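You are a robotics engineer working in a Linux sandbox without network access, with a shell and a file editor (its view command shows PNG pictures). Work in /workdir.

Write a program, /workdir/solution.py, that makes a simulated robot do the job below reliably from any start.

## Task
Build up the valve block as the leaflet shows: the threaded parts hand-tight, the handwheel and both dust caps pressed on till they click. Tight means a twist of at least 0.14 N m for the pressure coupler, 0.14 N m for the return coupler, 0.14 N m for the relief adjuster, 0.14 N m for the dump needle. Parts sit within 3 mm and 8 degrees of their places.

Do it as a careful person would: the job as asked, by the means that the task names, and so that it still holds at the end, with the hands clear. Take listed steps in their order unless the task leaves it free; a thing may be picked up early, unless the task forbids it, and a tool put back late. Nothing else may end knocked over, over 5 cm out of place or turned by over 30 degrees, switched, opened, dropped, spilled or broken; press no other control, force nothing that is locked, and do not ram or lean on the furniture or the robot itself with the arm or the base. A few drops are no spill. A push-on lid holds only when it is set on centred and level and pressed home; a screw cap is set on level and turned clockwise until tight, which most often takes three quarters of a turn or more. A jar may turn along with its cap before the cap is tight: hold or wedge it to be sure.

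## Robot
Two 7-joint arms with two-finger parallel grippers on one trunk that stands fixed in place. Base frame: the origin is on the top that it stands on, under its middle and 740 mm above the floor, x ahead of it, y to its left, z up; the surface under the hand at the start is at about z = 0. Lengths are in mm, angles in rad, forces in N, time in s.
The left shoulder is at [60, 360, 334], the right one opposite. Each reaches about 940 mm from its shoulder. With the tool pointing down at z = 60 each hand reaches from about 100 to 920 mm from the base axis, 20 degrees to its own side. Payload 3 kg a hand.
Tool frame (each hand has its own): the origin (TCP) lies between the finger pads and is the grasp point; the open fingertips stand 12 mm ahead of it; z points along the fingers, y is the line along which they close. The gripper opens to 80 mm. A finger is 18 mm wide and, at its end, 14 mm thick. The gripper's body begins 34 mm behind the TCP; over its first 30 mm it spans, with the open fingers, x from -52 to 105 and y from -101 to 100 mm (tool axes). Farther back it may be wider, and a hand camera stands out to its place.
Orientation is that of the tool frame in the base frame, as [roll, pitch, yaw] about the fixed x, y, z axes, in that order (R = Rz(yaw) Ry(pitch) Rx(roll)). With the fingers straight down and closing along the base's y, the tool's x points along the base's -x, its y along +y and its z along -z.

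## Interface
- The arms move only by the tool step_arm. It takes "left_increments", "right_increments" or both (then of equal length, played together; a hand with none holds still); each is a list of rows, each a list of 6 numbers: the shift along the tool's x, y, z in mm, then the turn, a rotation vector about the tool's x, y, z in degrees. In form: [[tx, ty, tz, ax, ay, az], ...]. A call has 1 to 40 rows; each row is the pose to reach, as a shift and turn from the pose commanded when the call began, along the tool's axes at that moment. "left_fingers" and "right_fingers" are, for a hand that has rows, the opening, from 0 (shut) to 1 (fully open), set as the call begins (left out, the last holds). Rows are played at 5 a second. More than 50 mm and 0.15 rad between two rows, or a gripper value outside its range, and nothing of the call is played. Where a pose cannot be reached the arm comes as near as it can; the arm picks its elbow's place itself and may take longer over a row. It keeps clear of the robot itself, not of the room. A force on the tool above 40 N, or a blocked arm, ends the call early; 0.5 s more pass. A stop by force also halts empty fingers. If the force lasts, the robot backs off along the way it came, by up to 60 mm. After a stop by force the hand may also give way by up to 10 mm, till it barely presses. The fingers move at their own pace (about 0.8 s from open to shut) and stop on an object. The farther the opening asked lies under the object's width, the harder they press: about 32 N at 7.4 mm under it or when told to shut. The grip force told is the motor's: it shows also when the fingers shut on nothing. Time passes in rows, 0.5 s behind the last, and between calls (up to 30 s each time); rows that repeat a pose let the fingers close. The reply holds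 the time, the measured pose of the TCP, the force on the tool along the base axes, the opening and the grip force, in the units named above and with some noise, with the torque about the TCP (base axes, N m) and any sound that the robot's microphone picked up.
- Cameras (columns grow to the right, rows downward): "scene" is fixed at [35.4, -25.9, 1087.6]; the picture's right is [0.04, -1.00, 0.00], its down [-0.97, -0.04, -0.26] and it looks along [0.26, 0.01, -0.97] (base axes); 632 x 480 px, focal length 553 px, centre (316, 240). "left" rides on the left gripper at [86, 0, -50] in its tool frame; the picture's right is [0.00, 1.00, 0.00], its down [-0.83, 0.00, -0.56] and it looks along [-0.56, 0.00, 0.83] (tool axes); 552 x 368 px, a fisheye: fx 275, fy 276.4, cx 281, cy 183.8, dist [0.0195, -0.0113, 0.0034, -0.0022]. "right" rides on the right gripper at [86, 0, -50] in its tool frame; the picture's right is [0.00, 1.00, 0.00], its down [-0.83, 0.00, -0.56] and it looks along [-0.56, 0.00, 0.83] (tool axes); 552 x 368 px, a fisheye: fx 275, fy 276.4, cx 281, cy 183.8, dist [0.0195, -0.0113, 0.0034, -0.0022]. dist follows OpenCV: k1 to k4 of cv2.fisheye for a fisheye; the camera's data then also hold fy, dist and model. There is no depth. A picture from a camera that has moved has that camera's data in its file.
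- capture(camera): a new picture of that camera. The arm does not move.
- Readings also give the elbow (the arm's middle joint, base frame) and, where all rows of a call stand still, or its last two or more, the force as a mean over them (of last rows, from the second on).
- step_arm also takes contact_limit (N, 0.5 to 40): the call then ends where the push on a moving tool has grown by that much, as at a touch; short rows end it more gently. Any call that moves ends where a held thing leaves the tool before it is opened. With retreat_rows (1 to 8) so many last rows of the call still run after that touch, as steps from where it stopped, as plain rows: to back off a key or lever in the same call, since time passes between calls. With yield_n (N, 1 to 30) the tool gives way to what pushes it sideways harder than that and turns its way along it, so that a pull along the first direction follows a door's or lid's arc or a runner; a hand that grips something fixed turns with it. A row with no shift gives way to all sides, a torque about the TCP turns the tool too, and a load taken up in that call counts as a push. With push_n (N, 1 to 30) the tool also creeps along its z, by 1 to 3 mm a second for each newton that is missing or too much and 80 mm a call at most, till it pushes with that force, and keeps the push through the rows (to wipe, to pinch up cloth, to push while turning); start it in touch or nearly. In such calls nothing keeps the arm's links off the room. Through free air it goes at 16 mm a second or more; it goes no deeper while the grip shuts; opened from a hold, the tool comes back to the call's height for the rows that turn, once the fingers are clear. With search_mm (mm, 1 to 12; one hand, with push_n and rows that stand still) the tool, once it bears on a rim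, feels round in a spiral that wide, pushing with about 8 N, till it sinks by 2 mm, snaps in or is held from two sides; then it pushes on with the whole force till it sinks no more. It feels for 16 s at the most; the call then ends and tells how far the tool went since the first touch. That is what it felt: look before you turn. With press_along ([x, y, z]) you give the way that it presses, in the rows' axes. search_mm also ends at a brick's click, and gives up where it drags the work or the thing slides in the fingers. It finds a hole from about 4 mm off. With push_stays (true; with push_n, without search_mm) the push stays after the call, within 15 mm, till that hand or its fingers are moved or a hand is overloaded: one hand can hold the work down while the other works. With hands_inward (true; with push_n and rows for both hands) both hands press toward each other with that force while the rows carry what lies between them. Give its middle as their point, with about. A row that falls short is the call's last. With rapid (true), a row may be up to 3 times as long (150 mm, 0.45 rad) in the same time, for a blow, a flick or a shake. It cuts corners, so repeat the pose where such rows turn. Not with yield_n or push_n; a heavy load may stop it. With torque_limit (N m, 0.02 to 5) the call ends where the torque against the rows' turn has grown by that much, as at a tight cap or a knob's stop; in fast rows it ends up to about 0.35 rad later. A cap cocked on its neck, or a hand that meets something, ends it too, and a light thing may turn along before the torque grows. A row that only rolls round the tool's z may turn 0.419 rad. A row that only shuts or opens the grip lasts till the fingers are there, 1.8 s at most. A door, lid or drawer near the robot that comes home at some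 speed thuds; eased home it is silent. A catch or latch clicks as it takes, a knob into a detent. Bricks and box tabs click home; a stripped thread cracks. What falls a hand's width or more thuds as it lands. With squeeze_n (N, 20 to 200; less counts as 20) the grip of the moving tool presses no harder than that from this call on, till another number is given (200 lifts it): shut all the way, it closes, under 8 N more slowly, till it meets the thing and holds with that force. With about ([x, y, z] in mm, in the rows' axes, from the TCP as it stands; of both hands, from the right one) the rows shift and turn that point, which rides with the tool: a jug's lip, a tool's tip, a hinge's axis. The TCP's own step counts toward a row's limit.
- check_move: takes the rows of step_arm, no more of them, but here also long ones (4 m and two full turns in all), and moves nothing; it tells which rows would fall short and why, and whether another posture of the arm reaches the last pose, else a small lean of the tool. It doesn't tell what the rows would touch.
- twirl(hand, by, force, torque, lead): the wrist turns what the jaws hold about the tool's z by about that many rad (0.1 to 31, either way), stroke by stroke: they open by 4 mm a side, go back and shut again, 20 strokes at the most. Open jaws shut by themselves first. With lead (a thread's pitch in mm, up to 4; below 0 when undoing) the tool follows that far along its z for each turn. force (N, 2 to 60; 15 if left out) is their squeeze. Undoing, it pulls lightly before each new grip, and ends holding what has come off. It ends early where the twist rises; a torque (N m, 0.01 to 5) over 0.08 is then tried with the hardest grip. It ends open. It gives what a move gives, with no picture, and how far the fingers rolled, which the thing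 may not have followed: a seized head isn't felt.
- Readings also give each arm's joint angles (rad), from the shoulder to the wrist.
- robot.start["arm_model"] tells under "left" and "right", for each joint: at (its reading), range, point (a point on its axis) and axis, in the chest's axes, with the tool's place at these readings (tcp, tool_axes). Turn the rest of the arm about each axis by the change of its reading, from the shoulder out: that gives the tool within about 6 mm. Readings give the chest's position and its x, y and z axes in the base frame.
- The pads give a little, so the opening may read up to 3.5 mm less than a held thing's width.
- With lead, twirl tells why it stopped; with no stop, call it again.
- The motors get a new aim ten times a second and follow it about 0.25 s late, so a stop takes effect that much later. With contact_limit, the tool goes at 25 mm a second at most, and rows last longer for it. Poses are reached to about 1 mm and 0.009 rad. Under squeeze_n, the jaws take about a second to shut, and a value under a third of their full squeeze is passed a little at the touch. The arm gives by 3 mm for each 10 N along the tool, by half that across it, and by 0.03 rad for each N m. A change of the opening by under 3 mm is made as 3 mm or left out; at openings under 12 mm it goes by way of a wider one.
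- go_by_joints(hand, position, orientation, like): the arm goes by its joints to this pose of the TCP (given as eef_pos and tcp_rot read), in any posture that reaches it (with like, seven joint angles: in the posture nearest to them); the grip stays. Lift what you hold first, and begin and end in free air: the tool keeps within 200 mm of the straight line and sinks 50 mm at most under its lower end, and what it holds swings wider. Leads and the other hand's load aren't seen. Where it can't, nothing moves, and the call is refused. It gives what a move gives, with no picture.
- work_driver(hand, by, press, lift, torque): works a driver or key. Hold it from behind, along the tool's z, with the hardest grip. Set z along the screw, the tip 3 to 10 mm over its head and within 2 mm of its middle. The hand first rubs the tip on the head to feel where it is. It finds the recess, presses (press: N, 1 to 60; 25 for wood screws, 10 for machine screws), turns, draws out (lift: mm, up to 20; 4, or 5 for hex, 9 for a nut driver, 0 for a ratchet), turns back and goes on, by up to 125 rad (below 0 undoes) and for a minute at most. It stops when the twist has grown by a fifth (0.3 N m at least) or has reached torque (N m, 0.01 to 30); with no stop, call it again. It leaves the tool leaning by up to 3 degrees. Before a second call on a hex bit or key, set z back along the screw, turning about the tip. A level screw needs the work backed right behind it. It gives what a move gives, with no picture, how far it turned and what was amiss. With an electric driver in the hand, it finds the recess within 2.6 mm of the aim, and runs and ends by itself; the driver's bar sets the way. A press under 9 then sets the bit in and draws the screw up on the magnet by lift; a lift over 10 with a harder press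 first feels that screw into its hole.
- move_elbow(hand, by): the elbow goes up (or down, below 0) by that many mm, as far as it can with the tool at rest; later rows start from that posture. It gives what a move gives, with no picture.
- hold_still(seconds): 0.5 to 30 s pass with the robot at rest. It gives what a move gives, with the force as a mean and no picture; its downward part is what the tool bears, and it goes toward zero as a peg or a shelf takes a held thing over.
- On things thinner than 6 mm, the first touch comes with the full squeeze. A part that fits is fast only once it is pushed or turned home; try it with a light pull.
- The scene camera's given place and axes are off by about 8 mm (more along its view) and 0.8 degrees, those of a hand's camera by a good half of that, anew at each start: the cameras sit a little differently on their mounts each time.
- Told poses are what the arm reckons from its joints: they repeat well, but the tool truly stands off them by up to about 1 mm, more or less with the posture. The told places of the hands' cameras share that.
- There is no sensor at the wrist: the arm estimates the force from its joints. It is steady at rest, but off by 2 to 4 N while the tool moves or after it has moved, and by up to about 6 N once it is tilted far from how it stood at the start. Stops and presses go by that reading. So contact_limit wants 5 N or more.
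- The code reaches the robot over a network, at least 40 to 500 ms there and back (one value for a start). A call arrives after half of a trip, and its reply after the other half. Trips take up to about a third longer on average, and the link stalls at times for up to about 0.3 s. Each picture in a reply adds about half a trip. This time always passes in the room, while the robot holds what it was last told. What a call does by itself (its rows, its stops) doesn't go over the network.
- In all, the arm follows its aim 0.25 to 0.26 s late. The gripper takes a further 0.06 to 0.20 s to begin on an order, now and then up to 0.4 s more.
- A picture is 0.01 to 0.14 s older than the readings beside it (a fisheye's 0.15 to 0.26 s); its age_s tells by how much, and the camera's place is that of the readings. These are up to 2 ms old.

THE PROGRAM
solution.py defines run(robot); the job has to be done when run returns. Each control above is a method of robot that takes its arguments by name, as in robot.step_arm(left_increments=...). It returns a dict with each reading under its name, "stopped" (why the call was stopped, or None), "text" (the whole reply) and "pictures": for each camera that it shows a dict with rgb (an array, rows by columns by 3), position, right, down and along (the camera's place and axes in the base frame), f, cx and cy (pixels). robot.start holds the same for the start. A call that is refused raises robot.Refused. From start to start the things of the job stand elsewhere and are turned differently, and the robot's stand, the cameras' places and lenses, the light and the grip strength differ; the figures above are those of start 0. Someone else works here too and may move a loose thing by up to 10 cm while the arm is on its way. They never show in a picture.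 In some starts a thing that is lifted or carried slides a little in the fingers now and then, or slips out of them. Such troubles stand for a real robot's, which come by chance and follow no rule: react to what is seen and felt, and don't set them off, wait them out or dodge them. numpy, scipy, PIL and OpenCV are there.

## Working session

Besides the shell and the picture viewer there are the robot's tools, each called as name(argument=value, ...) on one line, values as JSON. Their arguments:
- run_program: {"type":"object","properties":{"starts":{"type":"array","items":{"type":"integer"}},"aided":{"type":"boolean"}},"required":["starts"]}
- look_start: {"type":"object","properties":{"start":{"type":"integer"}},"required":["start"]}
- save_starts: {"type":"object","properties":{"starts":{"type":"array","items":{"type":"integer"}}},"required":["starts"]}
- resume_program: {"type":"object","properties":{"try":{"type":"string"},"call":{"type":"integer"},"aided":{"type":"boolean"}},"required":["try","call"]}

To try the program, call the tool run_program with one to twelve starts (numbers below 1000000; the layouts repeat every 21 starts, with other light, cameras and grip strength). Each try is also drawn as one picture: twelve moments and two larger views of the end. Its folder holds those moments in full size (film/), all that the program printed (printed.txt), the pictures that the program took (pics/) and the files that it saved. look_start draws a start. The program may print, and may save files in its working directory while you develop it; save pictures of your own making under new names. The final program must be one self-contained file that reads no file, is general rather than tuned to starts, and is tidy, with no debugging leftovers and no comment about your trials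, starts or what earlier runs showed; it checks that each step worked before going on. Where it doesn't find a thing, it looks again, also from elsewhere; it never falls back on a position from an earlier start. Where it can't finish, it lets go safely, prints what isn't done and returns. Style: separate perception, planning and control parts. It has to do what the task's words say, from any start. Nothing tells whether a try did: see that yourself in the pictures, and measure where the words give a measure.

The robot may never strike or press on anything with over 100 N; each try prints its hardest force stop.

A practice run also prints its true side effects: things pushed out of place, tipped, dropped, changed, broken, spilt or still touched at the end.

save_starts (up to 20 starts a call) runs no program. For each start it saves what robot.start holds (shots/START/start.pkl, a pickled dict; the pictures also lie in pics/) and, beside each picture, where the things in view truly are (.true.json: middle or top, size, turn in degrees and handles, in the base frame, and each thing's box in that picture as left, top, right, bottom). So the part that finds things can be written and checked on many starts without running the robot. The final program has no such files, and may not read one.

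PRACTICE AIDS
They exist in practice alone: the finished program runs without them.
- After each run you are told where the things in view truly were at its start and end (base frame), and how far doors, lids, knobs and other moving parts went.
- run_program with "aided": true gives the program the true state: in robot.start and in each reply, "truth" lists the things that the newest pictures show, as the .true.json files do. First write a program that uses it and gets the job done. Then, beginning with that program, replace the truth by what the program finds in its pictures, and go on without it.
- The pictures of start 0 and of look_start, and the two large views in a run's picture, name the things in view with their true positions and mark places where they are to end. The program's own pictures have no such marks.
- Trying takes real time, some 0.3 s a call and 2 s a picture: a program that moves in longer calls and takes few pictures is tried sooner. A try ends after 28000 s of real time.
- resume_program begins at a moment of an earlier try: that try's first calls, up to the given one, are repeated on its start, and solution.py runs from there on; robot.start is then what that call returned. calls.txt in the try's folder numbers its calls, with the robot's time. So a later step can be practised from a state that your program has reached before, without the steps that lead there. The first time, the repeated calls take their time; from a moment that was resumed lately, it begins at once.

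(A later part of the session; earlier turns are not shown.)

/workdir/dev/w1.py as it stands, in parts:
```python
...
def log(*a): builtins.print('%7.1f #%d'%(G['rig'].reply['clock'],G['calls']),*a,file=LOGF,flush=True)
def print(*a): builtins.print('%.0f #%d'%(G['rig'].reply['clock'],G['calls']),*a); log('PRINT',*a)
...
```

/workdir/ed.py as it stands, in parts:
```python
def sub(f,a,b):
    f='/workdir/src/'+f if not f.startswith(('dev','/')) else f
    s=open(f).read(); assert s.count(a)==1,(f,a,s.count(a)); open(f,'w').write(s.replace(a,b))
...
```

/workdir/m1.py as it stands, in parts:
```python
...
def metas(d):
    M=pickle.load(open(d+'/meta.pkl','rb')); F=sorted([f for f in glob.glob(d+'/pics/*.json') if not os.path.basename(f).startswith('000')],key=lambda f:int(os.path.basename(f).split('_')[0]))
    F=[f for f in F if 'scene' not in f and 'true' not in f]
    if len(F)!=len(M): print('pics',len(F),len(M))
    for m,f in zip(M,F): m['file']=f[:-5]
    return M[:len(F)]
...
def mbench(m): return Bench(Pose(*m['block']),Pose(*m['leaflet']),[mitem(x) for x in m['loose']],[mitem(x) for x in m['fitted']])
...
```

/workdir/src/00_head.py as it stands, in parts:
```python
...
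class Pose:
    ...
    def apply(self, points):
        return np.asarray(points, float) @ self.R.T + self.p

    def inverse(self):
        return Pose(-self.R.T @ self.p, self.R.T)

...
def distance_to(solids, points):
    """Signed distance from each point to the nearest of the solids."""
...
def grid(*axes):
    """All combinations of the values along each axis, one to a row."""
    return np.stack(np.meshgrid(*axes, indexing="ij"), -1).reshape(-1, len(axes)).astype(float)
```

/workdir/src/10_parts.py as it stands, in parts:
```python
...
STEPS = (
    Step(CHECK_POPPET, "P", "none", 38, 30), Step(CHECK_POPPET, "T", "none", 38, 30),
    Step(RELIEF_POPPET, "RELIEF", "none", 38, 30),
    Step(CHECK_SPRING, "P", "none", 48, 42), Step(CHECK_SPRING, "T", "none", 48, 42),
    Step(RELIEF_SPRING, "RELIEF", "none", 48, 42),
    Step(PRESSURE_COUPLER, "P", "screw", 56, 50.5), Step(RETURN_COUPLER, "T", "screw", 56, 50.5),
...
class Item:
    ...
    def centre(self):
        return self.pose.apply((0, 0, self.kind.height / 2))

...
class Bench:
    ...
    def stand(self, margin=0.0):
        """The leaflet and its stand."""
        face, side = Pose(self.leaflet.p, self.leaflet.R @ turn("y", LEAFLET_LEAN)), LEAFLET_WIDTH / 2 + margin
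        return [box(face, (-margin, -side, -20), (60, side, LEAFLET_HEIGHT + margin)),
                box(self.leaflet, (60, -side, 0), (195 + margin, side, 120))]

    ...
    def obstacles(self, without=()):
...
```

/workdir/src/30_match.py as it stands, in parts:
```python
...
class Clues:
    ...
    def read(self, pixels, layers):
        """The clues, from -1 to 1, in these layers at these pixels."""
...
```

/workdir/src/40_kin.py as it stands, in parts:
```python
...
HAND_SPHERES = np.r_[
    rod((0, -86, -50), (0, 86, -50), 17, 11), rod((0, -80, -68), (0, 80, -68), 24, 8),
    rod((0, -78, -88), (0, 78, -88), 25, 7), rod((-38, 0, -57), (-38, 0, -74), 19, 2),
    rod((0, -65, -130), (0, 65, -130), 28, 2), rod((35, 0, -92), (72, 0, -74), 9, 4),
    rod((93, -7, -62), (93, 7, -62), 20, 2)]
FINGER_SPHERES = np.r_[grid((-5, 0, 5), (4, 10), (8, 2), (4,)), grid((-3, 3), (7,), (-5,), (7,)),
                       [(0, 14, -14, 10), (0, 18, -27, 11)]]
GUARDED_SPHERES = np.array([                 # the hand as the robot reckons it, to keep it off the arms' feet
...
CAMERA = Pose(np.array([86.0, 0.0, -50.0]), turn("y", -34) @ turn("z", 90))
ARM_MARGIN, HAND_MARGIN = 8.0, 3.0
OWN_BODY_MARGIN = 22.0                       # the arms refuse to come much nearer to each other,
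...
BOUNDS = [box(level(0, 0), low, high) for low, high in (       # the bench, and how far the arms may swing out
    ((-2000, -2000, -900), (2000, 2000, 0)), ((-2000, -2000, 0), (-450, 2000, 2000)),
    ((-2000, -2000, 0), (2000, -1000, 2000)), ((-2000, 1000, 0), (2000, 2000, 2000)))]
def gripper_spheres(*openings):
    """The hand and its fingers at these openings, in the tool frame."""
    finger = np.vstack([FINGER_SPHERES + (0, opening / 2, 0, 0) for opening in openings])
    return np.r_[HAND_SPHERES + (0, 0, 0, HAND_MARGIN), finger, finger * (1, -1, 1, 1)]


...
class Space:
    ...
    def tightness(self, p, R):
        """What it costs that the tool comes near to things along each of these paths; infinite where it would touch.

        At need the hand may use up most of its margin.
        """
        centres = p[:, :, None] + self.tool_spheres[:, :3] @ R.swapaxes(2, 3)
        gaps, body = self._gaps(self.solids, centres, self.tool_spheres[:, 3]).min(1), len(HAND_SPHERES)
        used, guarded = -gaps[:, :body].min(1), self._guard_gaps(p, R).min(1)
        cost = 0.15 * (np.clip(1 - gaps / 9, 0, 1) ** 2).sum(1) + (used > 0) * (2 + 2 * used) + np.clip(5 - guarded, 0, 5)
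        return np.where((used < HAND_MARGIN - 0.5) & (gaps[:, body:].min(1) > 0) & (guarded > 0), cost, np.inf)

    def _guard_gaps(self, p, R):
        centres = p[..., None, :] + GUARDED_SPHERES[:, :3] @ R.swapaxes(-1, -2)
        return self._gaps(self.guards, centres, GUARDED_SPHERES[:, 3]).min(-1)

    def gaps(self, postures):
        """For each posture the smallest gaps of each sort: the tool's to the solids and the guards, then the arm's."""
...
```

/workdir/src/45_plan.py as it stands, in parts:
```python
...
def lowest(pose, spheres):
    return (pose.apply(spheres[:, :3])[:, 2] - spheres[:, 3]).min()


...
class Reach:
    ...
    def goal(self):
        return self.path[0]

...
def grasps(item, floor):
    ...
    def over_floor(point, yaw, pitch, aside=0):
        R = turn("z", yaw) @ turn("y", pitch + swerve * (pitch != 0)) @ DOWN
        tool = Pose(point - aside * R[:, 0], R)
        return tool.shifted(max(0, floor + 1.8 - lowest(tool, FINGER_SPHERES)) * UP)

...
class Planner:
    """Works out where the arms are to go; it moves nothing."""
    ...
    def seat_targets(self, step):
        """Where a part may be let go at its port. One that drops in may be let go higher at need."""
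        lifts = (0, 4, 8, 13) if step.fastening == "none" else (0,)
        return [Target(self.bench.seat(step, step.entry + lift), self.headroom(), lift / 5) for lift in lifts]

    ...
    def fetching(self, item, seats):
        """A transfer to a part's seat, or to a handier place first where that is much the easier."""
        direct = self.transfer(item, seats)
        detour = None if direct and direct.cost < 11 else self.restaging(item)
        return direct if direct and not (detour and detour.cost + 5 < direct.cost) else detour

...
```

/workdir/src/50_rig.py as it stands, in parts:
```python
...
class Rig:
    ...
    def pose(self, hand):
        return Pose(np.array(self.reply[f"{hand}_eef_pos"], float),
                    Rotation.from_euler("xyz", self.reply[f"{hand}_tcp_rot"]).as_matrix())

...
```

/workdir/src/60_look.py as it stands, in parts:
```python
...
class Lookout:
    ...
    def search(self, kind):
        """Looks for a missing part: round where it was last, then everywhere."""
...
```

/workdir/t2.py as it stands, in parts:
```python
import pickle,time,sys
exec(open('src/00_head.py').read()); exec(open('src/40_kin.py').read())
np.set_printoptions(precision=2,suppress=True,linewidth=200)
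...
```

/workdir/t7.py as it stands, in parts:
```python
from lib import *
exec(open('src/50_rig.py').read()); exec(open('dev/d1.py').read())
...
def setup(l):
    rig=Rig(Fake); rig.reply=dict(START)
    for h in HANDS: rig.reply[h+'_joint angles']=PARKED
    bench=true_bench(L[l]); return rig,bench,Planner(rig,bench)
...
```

run_program(starts=[2,9,14,20,7,13], aided=true)

```text
start 2: the program ran to its end; ended at 2719 s after 1265 calls; force stops 0; side effects: none; picture: runs/028_start2/film.png
truly, at the start (base frame, mm): check poppet middle [161.0, 189.0, 21.0], turned 149.0 degrees; check spring middle [382.0, 403.0, 16.0], turned 43.0 degrees; check poppet middle [174.0, 70.0, 21.0], turned -49.0 degrees; check spring middle [278.0, 505.0, 16.0], turned -15.0 degrees; relief poppet middle [326.0, 480.0, 21.0], turned -1.0 degrees; relief spring middle [381.0, 312.0, 16.0], turned -68.0 degrees; pressure coupler middle [328.0, -244.0, 33.0], turned -69.0 degrees; return coupler middle [228.0, -323.0, 28.0], turned -61.0 degrees; relief adjuster middle [394.0, 217.0, 19.0], turned 38.0 degrees; dump needle middle [108.0, -59.0, 28.0], turned -46.0 degrees; pressure dust cap middle [506.0, -195.0, 9.0], turned 37.0 degrees; return dust cap middle [140.0, -165.0, 12.0], turned -93.0 degrees; dump handwheel middle [438.0, 460.0, 9.0], turned 48.0 degrees; leaflet middle [546.0, 96.0, 133.0], turned -88.0 degrees; coupler board middle [290.0, -115.0, 12.0], turned -90.0 degrees; poppet board middle [290.0, 355.0, 10.0], turned -90.0 degrees
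truly, at the end (base frame, mm): pressure coupler middle [318.0, 156.0, 83.0], turned 23.0 degrees; return coupler middle [318.0, 84.0, 78.0], turned -73.0 degrees; relief adjuster middle [262.0, 156.0, 69.0], turned 114.0 degrees; dump needle middle [262.0, 84.0, 70.0], turned -165.0 degrees; pressure dust cap middle [318.0, 156.0, 119.0], turned 83.0 degrees; return dust cap middle [318.0, 84.0, 101.0], turned 9.0 degrees; dump handwheel middle [262.0, 84.0, 95.0], turned 2.0 degrees
274 #151 check poppet at P: forced drop
328 #185 check poppet at T: forced drop
582 #306 relief poppet at RELIEF: the part slipped out of the fingers
925 #492 relief spring at RELIEF: forced drop
1938 #885 dump needle at DUMP: forced drop
2346 #1035 dump handwheel at DUMP: forced drop
2480 #1117 pressure dust cap at P: forced drop
2609 #1199 return dust cap at T: forced drop
2719 #1260 The valve block is built up.
2719 #1260 cpu 200 mem 318

start 9: the program ran to its end; ended at 1236 s after 587 calls; force stops 0; side effects: none; picture: runs/028_start9/film.png
truly, at the start (base frame, mm): check poppet middle [60.0, -81.0, 21.0], turned -11.0 degrees; check spring middle [336.0, -88.0, 16.0], turned 21.0 degrees; check poppet middle [54.0, -148.0, 21.0], turned -23.0 degrees; check spring middle [376.0, -271.0, 16.0], turned -179.0 degrees; relief poppet middle [340.0, -353.0, 21.0], turned 3.0 degrees; relief spring middle [407.0, -181.0, 16.0], turned 1.0 degrees; return coupler middle [105.0, -606.0, 28.0], turned 27.0 degrees; relief adjuster middle [274.0, -669.0, 19.0], turned -153.0 degrees; dump needle middle [50.0, -580.0, 28.0], turned 26.0 degrees; pressure dust cap middle [206.0, -618.0, 9.0], turned -39.0 degrees; return dust cap middle [413.0, -535.0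, 12.0], turned -26.0 degrees; leaflet middle [553.0, -255.0, 133.0], turned -97.0 degrees
truly, at the end (base frame, mm): check spring middle [336.0, -88.0, 16.0], turned 21.0 degrees; check poppet middle [218.0, -183.0, 66.0], turned 101.0 degrees; check spring middle [376.0, -271.0, 16.0], turned -179.0 degrees; relief poppet middle [340.0, -353.0, 21.0], turned 3.0 degrees; relief spring middle [407.0, -181.0, 16.0], turned 1.0 degrees; pressure coupler middle [126.0, -234.0, 33.0], turned -75.0 degrees; return coupler middle [105.0, -606.0, 28.0], turned 27.0 degrees; relief adjuster middle [274.0, -669.0, 19.0], turned -153.0 degrees; dump needle middle [50.0, -580.0, 28.0], turned 26.0 degrees; pressure dust cap middle [206.0, -618.0, 9.0], turned -39.0 degrees; return dust cap middle [413.0, -535.0, 12.0], turned -26.0 degrees; dump handwheel middle [133.0, -168.0, 9.0], turned 43.0 degrees
321 #160 check poppet at P: forced drop
1196 #571 Stopped: cannot find the check poppet.
1236 #574 Not done: check poppet at T, relief poppet at RELIEF, check spring at P, check spring at T, relief spring at RELIEF, pressure coupler at P, return coupler at T, relief adjuster at RELIEF, dump needle at DUMP, dump handwheel at DUMP, pressure dust cap at P, return dust cap at T.
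1236 #574 cpu 257 mem 374

start 14: the program ran to its end; ended at 2815 s after 1446 calls; force stops 4, the hardest at 50 N; side effects: none; picture: runs/028_start14/film.png
truly, at the start (base frame, mm): check poppet middle [230.0, 282.0, 21.0], turned -28.0 degrees; check spring middle [328.0, 321.0, 16.0], turned -62.0 degrees; check poppet middle [429.0, 114.0, 21.0], turned 21.0 degrees; check spring middle [461.0, 202.0, 16.0], turned 111.0 degrees; relief poppet middle [177.0, -46.0, 7.0], turned -84.0 degrees; relief spring middle [138.0, -66.0, 16.0], turned -47.0 degrees; pressure coupler middle [258.0, -445.0, 33.0], turned 104.0 degrees; return coupler middle [168.0, -284.0, 28.0], turned 10.0 degrees; relief adjuster middle [222.0, -171.0, 29.0], turned -41.0 degrees; dump needle middle [326.0, -452.0, 28.0], turned -42.0 degrees; pressure dust cap middle [382.0, -459.0, 9.0], turned 82.0 degrees; dump handwheel middle [79.0, 137.0, 9.0], turned -134.0 degrees; leaflet middle [578.0, -206.0, 133.0], turned -76.0 degrees; poppet board middle [290.0, 155.0, 10.0], turned -90.0 degrees; coupler board middle [290.0, -315.0, 12.0], turned -90.0 degrees
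truly, at the end (base frame, mm): pressure coupler middle [318.0, -44.0, 83.0], turned -148.0 degrees; return coupler middle [318.0, -116.0, 78.0], turned 27.0 degrees; relief adjuster middle [262.0, -44.0, 69.0], turned -64.0 degrees; dump needle middle [262.0, -116.0, 70.0], turned -16.0 degrees; pressure dust cap middle [318.0, -44.0, 119.0], turned -172.0 degrees; return dust cap middle [318.0, -116.0, 100.0], turned 84.0 degrees; dump handwheel middle [262.0, -116.0, 95.0], turned -86.0 degrees
302 #167 check poppet at P: forced drop
398 #240 check poppet at T: the hand did not get all the way down to the check poppet
435 #261 check poppet at T: the hand did not get all the way down to the check poppet
728 #431 check poppet at T: forced drop
994 #548 relief poppet at RELIEF: forced drop
1192 #664 check spring at P: forced drop
1306 #745 check spring at T: forced drop
1329 #760 check spring at T: it is not in its port
1946 #1037 relief adjuster at RELIEF: forced drop
2657 #1341 pressure dust cap at P: forced drop
2814 #1442 The valve block is built up.
2814 #1442 cpu 364 mem 392

start 20: the program ran to its end; ended at 3211 s after 1380 calls; force stops 0; side effects: none; picture: runs/028_start20/film.png
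truly, at the start (base frame, mm): check poppet middle [393.0, 302.0, 21.0], turned -19.0 degrees; check spring middle [482.0, 527.0, 16.0], turned 171.0 degrees; check poppet middle [187.0, 448.0, 21.0], turned -52.0 degrees; check spring middle [43.0, 190.0, 16.0], turned 156.0 degrees; relief poppet middle [383.0, 219.0, 21.0], turned -114.0 degrees; relief spring middle [401.0, 65.0, 16.0], turned 130.0 degrees; pressure coupler middle [234.0, -266.0, 33.0], turned 70.0 degrees; return coupler middle [148.0, 10.0, 28.0], turned -77.0 degrees; relief adjuster middle [230.0, -216.0, 19.0], turned 78.0 degrees; dump needle middle [388.0, -228.0, 28.0], turned -32.0 degrees; pressure dust cap middle [306.0, -279.0, 9.0], turned 78.0 degrees; return dust cap middle [88.0, 3.0, 12.0], turned -83.0 degrees; dump handwheel middle [474.0, 343.0, 9.0], turned -137.0 degrees; leaflet middle [565.0, 1.0, 133.0], turned -96.0 degrees; poppet board middle [290.0, 355.0, 10.0], turned -90.0 degrees; coupler board middle [290.0, -115.0, 12.0], turned -90.0 degrees
truly, at the end (base frame, mm): pressure coupler middle [318.0, 156.0, 83.0], turned 132.0 degrees; return coupler middle [318.0, 84.0, 78.0], turned -100.0 degrees; relief adjuster middle [262.0, 156.0, 69.0], turned -41.0 degrees; pressure dust cap middle [318.0, 156.0, 119.0], turned 92.0 degrees; return dust cap middle [318.0, 84.0, 101.0], turned -91.0 degrees; dump handwheel middle [262.0, 84.0, 95.0], turned 90.0 degrees
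303 #155 check poppet at P: forced drop
399 #196 check poppet at T: forced drop
564 #282 relief poppet at RELIEF: forced drop
638 #318 relief poppet at RELIEF: the hand did not get all the way down to the relief poppet
678 #337 relief poppet at RELIEF: the hand did not get all the way down to the relief poppet
713 #354 relief poppet at RELIEF: the hand did not get all the way down to the relief poppet
752 #373 relief poppet at RELIEF: the hand did not get all the way down to the relief poppet
786 #391 relief poppet at RELIEF: the hand did not get all the way down to the relief poppet
823 #410 relief poppet at RELIEF: the hand did not get all the way down to the relief poppet
1052 #512 check spring at P: forced drop
1268 #623 check spring at T: forced drop
1420 #704 pressure coupler at P: forced drop
1722 #816 return coupler at T: forced drop
2564 #1089 dump handwheel at DUMP: forced drop
2668 #1129 dump handwheel at DUMP: the hand did not get all the way down to the dump handwheel
2896 #1236 dump handwheel at DUMP: the dump handwheel at DUMP does not go in
3165 #1363 return dust cap at T: forced drop
3211 #1380 The valve block is built up.
3211 #1380 cpu 403 mem 305

start 7: the program ran to its end; ended at 700 s after 432 calls; force stops 0; side effects: none; picture: runs/028_start7/film.png
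truly, at the start (base frame, mm): check poppet middle [418.0, 185.0, 21.0], turned -44.0 degrees; check spring middle [400.0, 114.0, 16.0], turned -17.0 degrees; check poppet middle [409.0, 9.0, 21.0], turned 8.0 degrees; check spring middle [409.0, -37.0, 16.0], turned -80.0 degrees; relief poppet middle [160.0, 49.0, 21.0], turned 64.0 degrees; relief spring middle [172.0, 95.0, 16.0], turned -158.0 degrees; pressure coupler middle [148.0, -210.0, 33.0], turned -55.0 degrees; return coupler middle [173.0, -104.0, 28.0], turned 129.0 degrees; relief adjuster middle [169.0, -287.0, 19.0], turned 49.0 degrees; dump needle middle [273.0, -388.0, 28.0], turned -109.0 degrees; pressure dust cap middle [418.0, -341.0, 9.0], turned 82.0 degrees; return dust cap middle [326.0, -364.0, 12.0], turned 60.0 degrees; dump handwheel middle [40.0, 187.0, 9.0], turned 5.0 degrees; leaflet middle [563.0, 77.0, 133.0], turned -96.0 degrees; coupler board middle [290.0, -215.0, 12.0], turned -90.0 degrees; poppet board middle [290.0, 255.0, 10.0], turned -90.0 degrees
truly, at the end (base frame, mm): check poppet middle [318.0, 56.0, 51.0], turned -77.0 degrees; check spring middle [318.0, 56.0, 58.0], turned -17.0 degrees; check poppet middle [318.0, -16.0, 51.0], turned -8.0 degrees; check spring middle [447.0, -22.0, 7.0], turned 165.0 degrees; relief poppet middle [262.0, 56.0, 51.0], turned 61.0 degrees; relief spring middle [172.0, 95.0, 16.0], turned -158.0 degrees; pressure coupler middle [148.0, -210.0, 33.0], turned -55.0 degrees; return coupler middle [173.0, -104.0, 28.0], turned 129.0 degrees; relief adjuster middle [169.0, -287.0, 19.0], turned 49.0 degrees; dump needle middle [273.0, -388.0, 28.0], turned -109.0 degrees; pressure dust cap middle [418.0, -341.0, 9.0],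 turned 82.0 degrees; return dust cap middle [326.0, -364.0, 12.0], turned 60.0 degrees; dump handwheel middle [40.0, 187.0, 9.0], turned 5.0 degrees
467 #330 check spring at T: forced drop
504 #357 check spring at T: found no way to take the check spring
522 #364 check spring at T: found no way to take the check spring
539 #370 check spring at T: found no way to take the check spring
557 #377 check spring at T: found no way to take the check spring
572 #383 check spring at T: found no way to take the check spring
590 #390 check spring at T: found no way to take the check spring
609 #398 check spring at T: found no way to take the check spring
629 #406 check spring at T: found no way to take the check spring
645 #413 check spring at T: found no way to take the check spring
663 #421 check spring at T: found no way to take the check spring
683 #429 check spring at T: found no way to take the check spring
683 #429 Stopped: gave up on the check spring at T.
700 #432 Not done: check spring at T, relief spring at RELIEF, pressure coupler at P, return coupler at T, relief adjuster at RELIEF, dump needle at DUMP, dump handwheel at DUMP, pressure dust cap at P, return dust cap at T.
700 #432 cpu 148 mem 276

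start 13: the program ran to its end; ended at 3970 s after 1846 calls; force stops 0; side effects: none; picture: runs/028_start13/film.png
truly, at the start (base frame, mm): check poppet middle [384.0, -45.0, 21.0], turned 139.0 degrees; check spring middle [332.0, -122.0, 7.0], turned 91.0 degrees; check poppet middle [135.0, -211.0, 21.0], turned 28.0 degrees; check spring middle [337.0, -177.0, 16.0], turned -71.0 degrees; relief poppet middle [116.0, 156.0, 21.0], turned -6.0 degrees; relief spring middle [106.0, 36.0, 16.0], turned 143.0 degrees; pressure coupler middle [318.0, -567.0, 33.0], turned -92.0 degrees; return coupler middle [368.0, -352.0, 28.0], turned 62.0 degrees; relief adjuster middle [136.0, -646.0, 19.0], turned -107.0 degrees; dump needle middle [337.0, -676.0, 28.0], turned -166.0 degrees; pressure dust cap middle [16.0, -504.0, 9.0], turned 133.0 degrees; return dust cap middle [126.0, -464.0, 12.0], turned 166.0 degrees; dump handwheel middle [21.0, -98.0, 9.0], turned 71.0 degrees; leaflet middle [528.0, -151.0, 133.0], turned -91.0 degrees; coupler board middle [240.0, -465.0, 12.0], turned -90.0 degrees
truly, at the end (base frame, mm): pressure coupler middle [268.0, -194.0, 83.0], turned 82.0 degrees; return coupler middle [268.0, -266.0, 78.0], turned 75.0 degrees; relief adjuster middle [212.0, -194.0, 69.0], turned 28.0 degrees; dump needle middle [212.0, -266.0, 70.0], turned -31.0 degrees; pressure dust cap middle [268.0, -194.0, 117.0], turned -151.0 degrees; return dust cap middle [268.0, -266.0, 100.0], turned -112.0 degrees; dump handwheel middle [212.0, -266.0, 95.0], turned -124.0 degrees
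421 #234 relief poppet at RELIEF: forced drop
487 #273 check spring at P: forced drop
549 #296 check spring at P: the hand did not get all the way down to the check spring
718 #375 check spring at T: forced drop
856 #462 relief spring at RELIEF: forced drop
921 #501 relief spring at RELIEF: the hand did not get all the way down to the relief spring
1089 #602 pressure coupler at P: forced drop
1455 #750 return coupler at T: the hand did not get all the way down to the return coupler
1530 #780 return coupler at T: the hand did not get all the way down to the return coupler
1576 #803 return coupler at T: the hand did not get all the way down to the return coupler
1615 #824 return coupler at T: the hand did not get all the way down to the return coupler
1709 #862 return coupler at T: the hand did not get all the way down to the return coupler
1748 #883 return coupler at T: the hand did not get all the way down to the return coupler
1787 #905 return coupler at T: the hand did not get all the way down to the return coupler
2098 #1033 relief adjuster at RELIEF: forced drop
2391 #1142 dump needle at DUMP: forced drop
3058 #1355 pressure dust cap at P: forced drop
3403 #1535 pressure dust cap at P: it stood 8 mm too high
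3654 #1676 pressure dust cap at P: it stood 8 mm too high
3816 #1753 return dust cap at T: cannot bring a camera to where it is needed
3816 #1753 return dust cap at T: cannot bring a camera to where it is needed
3816 #1753 return dust cap at T: cannot bring a camera to where it is needed
3865 #1777 return dust cap at T: forced drop
3970 #1838 The valve block is built up.
3970 #1838 cpu 1451 mem 311
```

```bash
cd /workdir; f() { grep -v "step_arm\|!! go_by\|CHECK SHORT\|BLOCKED" $1 | sed -n "/$2/,/$3/p" | cut -c1-$4; }; echo S9; f runs/028_start9/log.txt "FORCED" "Stopped" 200 | head -16; echo S20; f runs/028_start20/log.txt "FORCED DROP relief pop" "check spring at P" 190 | grep -v "=====\|PRINT\|confirm" | head -34
```

```text
S9
  320.9 #160 FORCED DROP check poppet [ 247.9 -194.7  121.2]
  320.9 #160 PRINT check poppet at P: forced drop
  321.9 #161 ===== check poppet at P
  340.0 #170 inspect check poppet c[ 59.6 -82.2  21. ] tilt0.0 m0.39 s503 ERR[-0.4 -1.2  0. ] ttilt0
  340.0 #170 plan ('left', 'pitch 0>0', 'w7.0 o24.0 cost 0.0 1.8 tot 2.6', 'to', [268.0, -194.0, 78.0]) cpu 35
  346.8 #175 confirm check poppet c[ 59.6 -81.9  21. ] tilt0.0 m0.40 s749 ERR[0.4 0.9 0. ] ttilt0
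  351.4 #178 LOWERED short -0.1 miss [0.1 0.1 0.1]
  355.4 #180 insert
  360.2 #185 HELD left check poppet c[ 267.7 -194.2   98.9] tilt0.1 m0.00 s0 ERR[ 0.8 -0.   0.1] ttilt0 pitch 0 drift [ 0.2 -0.   0. ] yaw -18
  366.9 #188 LOWERED short 0.3 miss [-0.1 -0.2 -0.3]
  369.9 #190 ===== check poppet at P
  369.9 #190 gauge
  390.6 #203 GAUGE check poppet at P 30.8 home 30 true ([30.0, 72.0], 0, [-0.0, 0.2])
  390.6 #203 ===== check poppet at T
  679.5 #353 survey missing ['check poppet'] [('pressure dust cap', [205.0, -618.0, 9.0], 0, 0.88), ('return dust cap', [413.0, -535.0, 12.0], 0, 0.89), ('relief spring', [407.0, -181.0, 16.0], 0, 0.7
  679.5 #353 searched check poppet []
S20
  564.2 #282 FORCED DROP relief poppet [404.4 213.4 117.6]
  593.7 #300 searched relief poppet ['relief poppet c[393.2 170.6   7.4] tilt98.0 m0.60 s1683 ERR[0.2 0.6 0.4] ttilt98']
  608.5 #308 inspect relief poppet c[392.8 170.6   7.4] tilt98.0 m0.57 s1043 ERR[-0.2  0.6  0.4] ttilt98
  608.5 #308 plan None cpu 54
  608.5 #308 plan ('left', 'pitch 46>46', 'w9.0 o26.4 cost 1.2 2.5 tot 5.4', 'to', [299.0, 570.0, 16.0]) cpu 57
  634.9 #317 LOWERED short 2.3 miss [-0.3 -1.  -2.4]
  654.3 #328 inspect relief poppet c[392.8 170.6   7.4] tilt98.0 m0.56 s1038 ERR[-0.2  0.6  0.4] ttilt98
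  654.3 #328 plan None cpu 64
  654.3 #328 plan ('left', 'pitch 27>27', 'w17.0 o35.5 cost 2.1 2.7 tot 6.2', 'to', [313.0, 577.0, 16.0]) cpu 67
  675.1 #336 LOWERED short 4.7 miss [-0.   0.8 -4.7]
  691.1 #345 inspect relief poppet c[392.8 170.6   7.4] tilt98.0 m0.56 s1042 ERR[-0.2  0.6  0.4] ttilt98
  691.1 #345 plan None cpu 73
  691.1 #345 plan ('left', 'pitch 26>26', 'w17.0 o35.5 cost 2.2 2.4 tot 6.0', 'to', [315.0, 570.0, 16.0]) cpu 75
  710.2 #353 LOWERED short 5.3 miss [-0.3 -0.4 -5.3]
  725.8 #362 inspect relief poppet c[392.8 170.6   7.4] tilt98.0 m0.62 s1130 ERR[-0.2  0.6  0.4] ttilt98
  725.8 #362 plan None cpu 79
  725.8 #362 plan ('left', 'pitch 44>44', 'w17.0 o35.5 cost 2.4 2.8 tot 7.0', 'to', [315.0, 570.0, 16.0]) cpu 81
  749.2 #372 LOWERED short 2.1 miss [-0.  -1.6 -2.1]
  763.6 #381 inspect relief poppet c[393.2 170.6   7.4] tilt98.0 m0.60 s1107 ERR[0.2 0.6 0.4] ttilt98
  763.6 #381 plan None cpu 85
  763.6 #381 plan ('left', 'pitch 49>49', 'w9.0 o26.4 cost 1.6 2.4 tot 6.1', 'to', [291.0, 570.0, 16.0]) cpu 86
  782.3 #390 LOWERED short 6.8 miss [-0.  -1.2 -6.8]
  802.5 #401 inspect relief poppet c[393.2 170.6   7.4] tilt98.0 m0.61 s1101 ERR[0.2 0.6 0.4] ttilt98
  802.5 #401 plan None cpu 90
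  802.5 #401 plan ('left', 'pitch 15>15', 'w17.0 o35.5 cost 1.9 3.1 tot 9.6', 'to', [313.0, 577.0, 16.0]) cpu 93
  820.3 #409 LOWERED short 5.7 miss [-0.4  0.7 -5.7]
  832.9 #417 inspect relief poppet c[392.8 170.2   7.4] tilt98.0 m0.57 s1092 ERR[-0.2  0.2  0.4] ttilt98
  832.9 #417 plan None cpu 97
  832.9 #417 plan ('right', 'pitch 16>16', 'w17.0 o35.5 cost 1.9 3.0 tot 9.7', 'to', [495.0, -330.0, 16.0]) cpu 99
  848.3 #420 plan None cpu 112
  848.3 #420 plan ('left', 'pitch 28>28', 'w17.0 o26.5 cost 6.1 2.5 tot 10.5', 'to', [307.0, 570.0, 16.0]) cpu 114
  878.5 #429 LOWERED short 0.5 miss [-0.2 -0.4 -0.5]
  882.6 #431 set_down
  895.2 #437 LOWERED short 0.2 miss [ 0.   0.5 -0.2]
```

```bash
cd /workdir && sed -n 128,269p src/10_parts.py
```

```text
@dataclass(eq=False)
class Item:
    """A part as it was seen: the pose of its foot, with z along the part."""
    kind: Kind
    pose: Pose
    support: float = 0.0                     # how much of the pictures it accounts for
    match: float = 0.0                       # that as a share of what it would at best

    @property
    def centre(self):
        return self.pose.apply((0, 0, self.kind.height / 2))

    @property
    def top(self):
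        return self.centre[2] + self.kind.depth(-self.pose.z)

    @property
    def bottom(self):
        return self.centre[2] - self.kind.depth(self.pose.z)

    @property
    def tilt(self):
        return angle_between(self.pose.z, UP)

    @property
    def stands(self):
        """On its foot or on its head."""
        return abs(self.tilt - 90) > 82

    def reversed(self):
        return Item(self.kind, self.pose @ Pose(self.kind.height * UP, turn("y", 180)), self.support, self.match)

    def solids(self):
        return [cylinder(self.pose, radius, bottom, top) for bottom, top, radius in self.kind.sections()]

    def hull(self):
        return cylinder(self.pose, self.kind.radius, 0, self.kind.height)


def lacking(items):
    """The kinds of which the job takes more than there are among these parts."""
    return [kind for kind in KINDS if sum(item.kind is kind for item in items) < sum(step.kind is kind for step in STEPS)]


@dataclass
class Bench:
    """What is known of the things on the bench."""
    block: Pose = None
    leaflet: Pose = None                     # the middle of its lower edge, x pointing behind it
    loose: list = field(default_factory=list)
    fitted: list = field(default_factory=list)

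    def unfitted(self):
        return lacking(self.fitted)

    def missing(self):
        return lacking(self.fitted + self.loose)

    def place(self, fixture):
        return self.block @ level(0, fixture.aside)

    def seat(self, step, height):
        return self.block @ level(*PORTS[step.port][:2], height)

    def stack(self, step):
        """The parts that are at a step's port."""
        return [item for item in self.fitted if np.linalg.norm((item.pose.p - self.seat(step, 0).p)[:2]) < 10]

    def mouth(self, step):
        """The height of the topmost thing at a step's port."""
        return max([BLOCK.size[2]] + [item.top for item in self.stack(step)])

    def bodies(self):
        """The block, the boards and the block's base plate."""
        solids = [box(self.place(f), (-f.size[0], -f.size[1], 0), f.size, f.corner) for f in FIXTURES]
        return solids + [box(self.block, (-72.5, -112.5, 0), (72.5, 112.5, 10))]

    def hardware(self):
        """The clamps and bolts that hold the block."""
        block = self.block
        return ([box(block, (-12.5, -95, 10), (12.5, 95, 27))]
                + [cylinder(block @ level(0, y), 6, 10, 33) for y in (-83.5, 83.5)]
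                + [cylinder(block @ level(x, y), 7, 10, 16) for x, y in grid((-63.5, 63.5), (-103.5, 103.5))])

    def stand(self, margin=0.0):
        """The leaflet and its stand."""
        face, side = Pose(self.leaflet.p, self.leaflet.R @ turn("y", LEAFLET_LEAN)), LEAFLET_WIDTH / 2 + margin
        return [box(face, (-margin, -side, -20), (60, side, LEAFLET_HEIGHT + margin)),
                box(self.leaflet, (60, -side, 0), (195 + margin, side, 120))]

    def furniture(self):
        """The sign on its post at the bench's far corner, and the things on the next bench."""
        return [box(self.block, (410, -900, 0), (900, -190, 720)), box(self.block, (-400, -2000, 0), (500, -950, 320))]

    def mat(self):
        return box(self.block, (-370, -670, -200), (440, 655, 200))

    def holes(self):
        return [cylinder(self.place(f) @ level(x, y), radius + 2, f.size[2] - 1, f.size[2] + 1)
                for f in FIXTURES for x, y, radius in f.holes]

    def prints(self):
        """Where there are coloured marks that are no parts: on the leaflet and on the block's sides."""
        return self.stand(8) + [box(self.block, (-60, -75, 12), (60, 75, 59))]

    def fixed(self):
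        return self.bodies() + self.hardware() + (self.stand() if self.leaflet else [])

    def parts(self):
        return [solid for item in self.loose + self.fitted for solid in item.solids()]

    def obstacles(self, without=()):
        if self.leaflet is None:
            return [box(level(0, 0), (-500, -1500, 0), (1500, 1500, LEAFLET_HEIGHT)),
                    box(level(0, 0), (650, -1500, 0), (1500, 100, 720))]
        return (self.bodies() + self.hardware() + self.stand(6) + self.furniture()
                + [item.hull() for item in self.loose if item not in without]
                + [solid for item in self.fitted if item not in without for solid in item.solids()
                   if solid.pose.p[2] + solid.half[2] > BLOCK.size[2]])

    def has_room_for(self, item):
        """Whether a part could be where it seems to be, clear of the other things and resting on something."""
        axis = item.pose.apply(np.outer(np.linspace(2, item.kind.height - 2, 7), UP))
        solids = self.bodies() + self.hardware()[:1] + self.stand() + self.parts()
        return distance_to(solids, axis).min() > 0 and self.floor_under(item) > item.bottom - 2

    def props(self, item):
        """Whether there is something that a part touches and could lean on."""
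        rims = np.vstack([ring(radius, z) for bottom, top, radius in item.kind.sections() for z in np.linspace(bottom, top, 4)])
        rims = item.pose.apply(rims[:, :3])
        return distance_to(self.fixed() + self.parts(), rims[rims[:, 2] > rims[:, 2].min() + 5]).min() < 2.5

    def floor_under(self, item):
        """The height of the highest face under a part that it may rest on."""
        ends = item.pose.apply(np.outer((0, 0.5, 1), UP) * item.kind.height)
        floors = self.floor((ends[:, None] + grid((-5, 0, 5), (-5, 0, 5), (0,))).reshape(-1, 3))
        return floors[floors < item.bottom + 4].max(initial=0)

    def floor(self, points):
        """The height of what a part would stand on at these places."""
        above = np.c_[points[:, :2], np.full(len(points), 100.0)]
        return 100 - np.minimum(first_hit(self.bodies(), above, np.tile(-UP, (len(points), 1)))[0], 100)
```

```bash
cd /workdir && cat > c7.py <<'E'
# where "did not get all the way down" stops happened: nearest solids by the model
from b1 import *
import re
def stops(d):
    M=metas(d); Ls=open(d+'/log.txt').read().split('\n')
    for i,l in enumerate(Ls):
        if 'PRINT' in l and 'all the way down' in l:
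            c=int(l.split()[1][1:]); m=[m for m in M if m['call']<c and m['tag'].endswith('confirm')][-1]
            s=[x for x in Ls[i-4:i] if 'step_arm' in x][-2]; p=np.array([float(x) for x in re.search(r'\[(.*?)\]',s).group(1).split()])
            yield m,Pose(p,m['tool'][1]),s
if __name__=='__main__':
  for d in sys.argv[1:]:
    for m,T,s in stops(d):
        B=mbench(m); S=gripper_spheres(m['width']); S[:len(HAND_SPHERES),3]-=HAND_MARGIN; C=T.apply(S[:,:3]); out=[]
        S2=RIG.mast+RIG.feet+B.obstacles()+BOUNDS[:1]; names=['mast']*len(RIG.mast)+['foot']*len(RIG.feet)+['block','pb','cb','plate']+['hw']*7+['leaf','stand','fur','fur']+[i.kind.name for i in B.loose]+['fitted']*40
        names=names[:len(S2)-1]+['floor']
        for n,so in zip(names,S2):
            g=distance_to([so],C)-S[:,3]
            if g.min()<9: out.append((round(g.min(),1),n,S[g.argmin()][:3].round().astype(int).tolist()))
        print(d[-7:],m['call'],T.p,'z',T.z,'x',T.R[:,0],'contact' in s,re.search(r'F \[.*?\]',s).group(0),[f'{a} {b} {c}' for a,b,c in sorted(out)[:3]])
E
OMP_NUM_THREADS=1 python c7.py runs/028_start{20,13,14} runs/025_start57 | cut -c1-270
```

```text
start20 314 [394.  171.5  16.4] z [-0.18 -0.69 -0.7 ] x [-0.17 -0.68  0.72] True F [-1.6, -0.5, 1.3] ['3.2 floor [-5, -23, 8]', '3.6 relief poppet [-5, 17, 8]', '3.8 leaf [0, -86, -50]']
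start20 333 [397.9 186.5  19.4] z [-0.13 -0.44 -0.89] x [ 0.24  0.86 -0.45] True F [-2.0, 1.0, 0.0] ['4.0 plate [-5, -28, 8]', '5.9 floor [5, 28, 8]', '8.7 relief poppet [5, -22, 8]']
start20 350 [397.9 187.6  19.8] z [-0.12 -0.42 -0.9 ] x [-0.24 -0.87  0.44] True F [-0.1, -1.1, -0.2] ['4.2 plate [5, 28, 8]', '6.4 floor [-5, -28, 8]']
start20 369 [398.4 186.   16.5] z [-0.17 -0.67 -0.73] x [-0.18 -0.7   0.69] True F [-1.3, -1.2, 1.0] ['2.5 leaf [0, -86, -50]', '3.2 floor [-5, 28, 8]', '4.0 plate [0, 28, 8]']
start20 387 [393.4 166.6  19.3] z [-0.19 -0.73 -0.66] x [-0.17 -0.64  0.75] True F [-1.5, -0.1, 0.4] ['3.9 plate [-5, 23, 8]', '4.0 relief poppet [-5, 17, 8]', '4.4 leaf [0, -86, -50]']
start20 406 [397.8 185.8  20.4] z [-0.07 -0.26 -0.96] x [ 0.24  0.93 -0.27] True F [-0.7, 0.2, 2.1] ['3.9 plate [-5, -28, 8]', '5.4 block [0, -52, -50]', '7.3 floor [5, 28, 8]']
start20 1125 [394.3 148.8  20.9] z [-0.2  -0.12 -0.97] x [ 0.83  0.5  -0.24] False F [-0.1, 1.0, 5.2] ['2.7 plate [-5, -41, 8]', '3.9 leaf [93, 7, -62]', '7.9 floor [5, -41, 8]']
start13 292 [ 322.2 -122.4   22.4] z [ 0. -0. -1.] x [-1.   -0.02 -0.  ] True F [-0.9, -1.5, 1.1] ['2.5 plate [5, -20, 8]']
start13 497 [166.7  -1.5  24.9] z [-0.27  0.09 -0.96] x [ 0.91 -0.29 -0.29] True F [-0.8, -2.9, 0.8] ['0.7 pb [5, -33, 2]', '6.7 relief spring [0, 27, 8]']
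start13 746 [ 348.2 -311.7   21.8] z [-0.05  0.23 -0.97] x [ 0.24 -0.94 -0.23] True F [-0.4, -2.5, 3.8] ['2.5 return coupler [0, 23, 8]', '3.7 plate [-5, 29, 8]', '6.7 leaf [0, -86, -50]']
start13 776 [ 349.5 -318.4   22.3] z [ 0.  0. -1.] x [-0.27  0.96 -0.  ] True F [-2.0, -1.4, 1.7] ['3.4 return coupler [5, -23, 8]', '4.4 plate [5, -29, 8]', '7.9 hw [0, -29, 8]']
start13 799 [ 348.5 -313.1   21.8] z [-0.07  0.23 -0.97] x [-0.26  0.94  0.24] True F [-1.7, -2.2, 1.0] ['3.3 return coupler [0, -23, 8]', '3.8 plate [5, -29, 8]', '6.2 leaf [0, 86, -50]']
start13 820 [ 350.8 -322.1   22.2] z [ 0.  0. -1.] x [ 0.27 -0.96  0.  ] True F [-1.8, -2.1, 4.0] ['1.9 plate [-5, 34, 8]', '3.7 hw [0, 34, 8]', '7.8 return coupler [-5, -28, 8]']
start13 858 [ 347.8 -310.    22.2] z [-0.  0. -1.] x [-0.27  0.96  0.  ] True F [-0.4, -0.6, 2.5] ['2.9 plate [5, -29, 8]', '3.6 return coupler [-5, -23, 8]', '8.5 block [0, -52, -50]']
start13 879 [ 350.3 -318.8   19.1] z [-0.06  0.25 -0.96] x [ 0.24 -0.93 -0.26] True F [0.5, -1.5, -0.7] ['1.7 return coupler [5, 23, 2]', '2.9 leaf [0, -86, -50]', '4.2 plate [-5, 29, 8]']
start13 901 [ 347.3 -309.7   22.3] z [-0. -0. -1.] x [ 0.27 -0.96  0.  ] True F [-0.8, -2.4, 1.8] ['2.8 plate [-5, 29, 8]', '2.9 return coupler [5, -23, 8]', '7.9 block [0, 52, -50]']
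start14 236 [355.5  40.8  21.7] z [-0.08 -0.17 -0.98] x [ 0.4   0.9  -0.18] True F [0.8, -1.7, -0.3] ['2.9 plate [-5, 16, 8]', '3.8 hw [-5, 16, 8]', '5.9 check poppet [5, -16, 8]']
start14 257 [356.8  40.4  20.6] z [-0.07 -0.19 -0.98] x [-0.35 -0.91  0.2 ] True F [-0.5, -2.1, 0.3] ['4.0 plate [5, -16, 8]', '4.8 check poppet [-5, 16, 8]', '5.8 hw [5, -16, 8]']
start57 938 [ 176.6 -272.9   23.9] z [-0.06 -0.26 -0.96] x [ 0.22  0.94 -0.27] True F [-0.8, 0.8, 3.5] ['3.5 plate [5, 36, 8]', '4.6 hw [5, 36, 8]', '5.1 block [93, 7, -62]']
```

```bash
cd /workdir && python - <<'E'
from ed import sub, between
sub('40_kin.py','''FINGER_SPHERES = np.r_[grid((-5, 0, 5), (4, 10), (8, 2), (4,)), grid((-3, 3), (7,), (-5,), (7,)),
                       [(0, 14, -14, 10), (0, 18, -27, 11)]]''','''FINGER_SPHERES = np.r_[grid((-5, 0, 5), (4, 10), (8, 2), (4,)), grid((-3, 3), (7,), (-5,), (7,)),
                       grid((-7.8, 7.8), (12.8,), (10.6, 4), (2,)), [(0, 14, -14, 10), (0, 18, -27, 11)]]''')
sub('40_kin.py','''        used, guarded = -gaps[:, :body].min(1), self._guard_gaps(p, R).min(1)
        cost = 0.15 * (np.clip(1 - gaps / 9, 0, 1) ** 2).sum(1) + (used > 0) * (2 + 2 * used) + np.clip(5 - guarded, 0, 5)
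        return np.where((used < HAND_MARGIN - 0.5) & (gaps[:, body:].min(1) > 0) & (guarded > 0), cost, np.inf)''','''        used, fingers, guarded = -gaps[:, :body].min(1), gaps[:, body:].min(1), self._guard_gaps(p, R).min(1)
        cost = (0.12 * (np.clip(1 - gaps / 9, 0, 1) ** 2).sum(1) + (used > 0) * (2 + 2 * used)
                + 5 * np.clip(FINGER_MARGIN - fingers, 0, None) + np.clip(5 - guarded, 0, None))
        return np.where((used < HAND_MARGIN - 0.5) & (fingers > 0) & (guarded > 0), cost, np.inf)''')
sub('40_kin.py','ARM_MARGIN, HAND_MARGIN = 8.0, 3.0','ARM_MARGIN, HAND_MARGIN, FINGER_MARGIN = 8.0, 3.0, 1.0')
sub('45_plan.py','floor + 1.8 - lowest(tool, FINGER_SPHERES)','floor + FINGER_MARGIN - lowest(tool, FINGER_SPHERES)')
E
grep -n "LEAFLET_" src/10_parts.py | head -3; cat > c8.py <<'E'
from b1 import *
exec(open('t7.py').read().split("if __name__")[0].replace('from lib import *',''))
d=sys.argv[1]; M=metas(d); m=[m for m in M if m['call']<=int(sys.argv[2])][-1]; B=mbench(m); rig,_,_=setup(0); plan=Planner(rig,B); st=STEPS[m['step']]
it=[i for i in B.loose if i.kind is st.kind][0]; print(it.centre,it.pose.z,'leaflet frame',B.leaflet.inverse().apply(it.centre),B.leaflet.R.T@it.pose.z,'gap',distance_to(B.stand(),it.centre[None]))
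for k in range(2):
    t=time.time(); r=plan.fetching(it,plan.seat_targets(st)); print(r and (r.hand,r.goal.z,r.goal.R[:,0],r.grasp.cost,r.cost,r.grasp.opening),time.time()-t)
E
OMP_NUM_THREADS=1 python c8.py runs/028_start7 357;  grep "leaflet" runs/028_start*/log.txt | cut -c1-120
```

```text
123:LEAFLET_WIDTH, LEAFLET_HEIGHT, LEAFLET_LEAN = 420, 297, 27
214:        face, side = Pose(self.leaflet.p, self.leaflet.R @ turn("y", LEAFLET_LEAN)), LEAFLET_WIDTH / 2 + margin
215:        return [box(face, (-margin, -side, -20), (60, side, LEAFLET_HEIGHT + margin)),
[446.  -21.9   6.8] [0.23 0.97 0.  ] leaflet frame [ -11.51 -110.13    6.8 ] [0.12 0.99 0.  ] gap [13.34]
None 4.313896179199219
None 4.310997247695923
runs/028_start13/log.txt:  106.3 #62 block [ 240.3 -230.     0. ] leaflet [ 435.3 -148.5    0. ]
runs/028_start14/log.txt:  102.1 #64 block [290.2 -80.1   0. ] leaflet [ 486.9 -229.1    0. ]
runs/028_start2/log.txt:  107.0 #63 block [290. 120.   0.] leaflet [451.5  92.5   0. ]
runs/028_start20/log.txt:  115.6 #62 block [289.9 120.2   0. ] leaflet [471.5  11.9   0. ]
runs/028_start7/log.txt:  101.5 #65 block [289.9  19.9   0. ] leaflet [469.2  86.4   0. ]
runs/028_start9/log.txt:  116.6 #62 block [ 240.  -230.2    0. ] leaflet [ 460.4 -245.8    0. ]
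```

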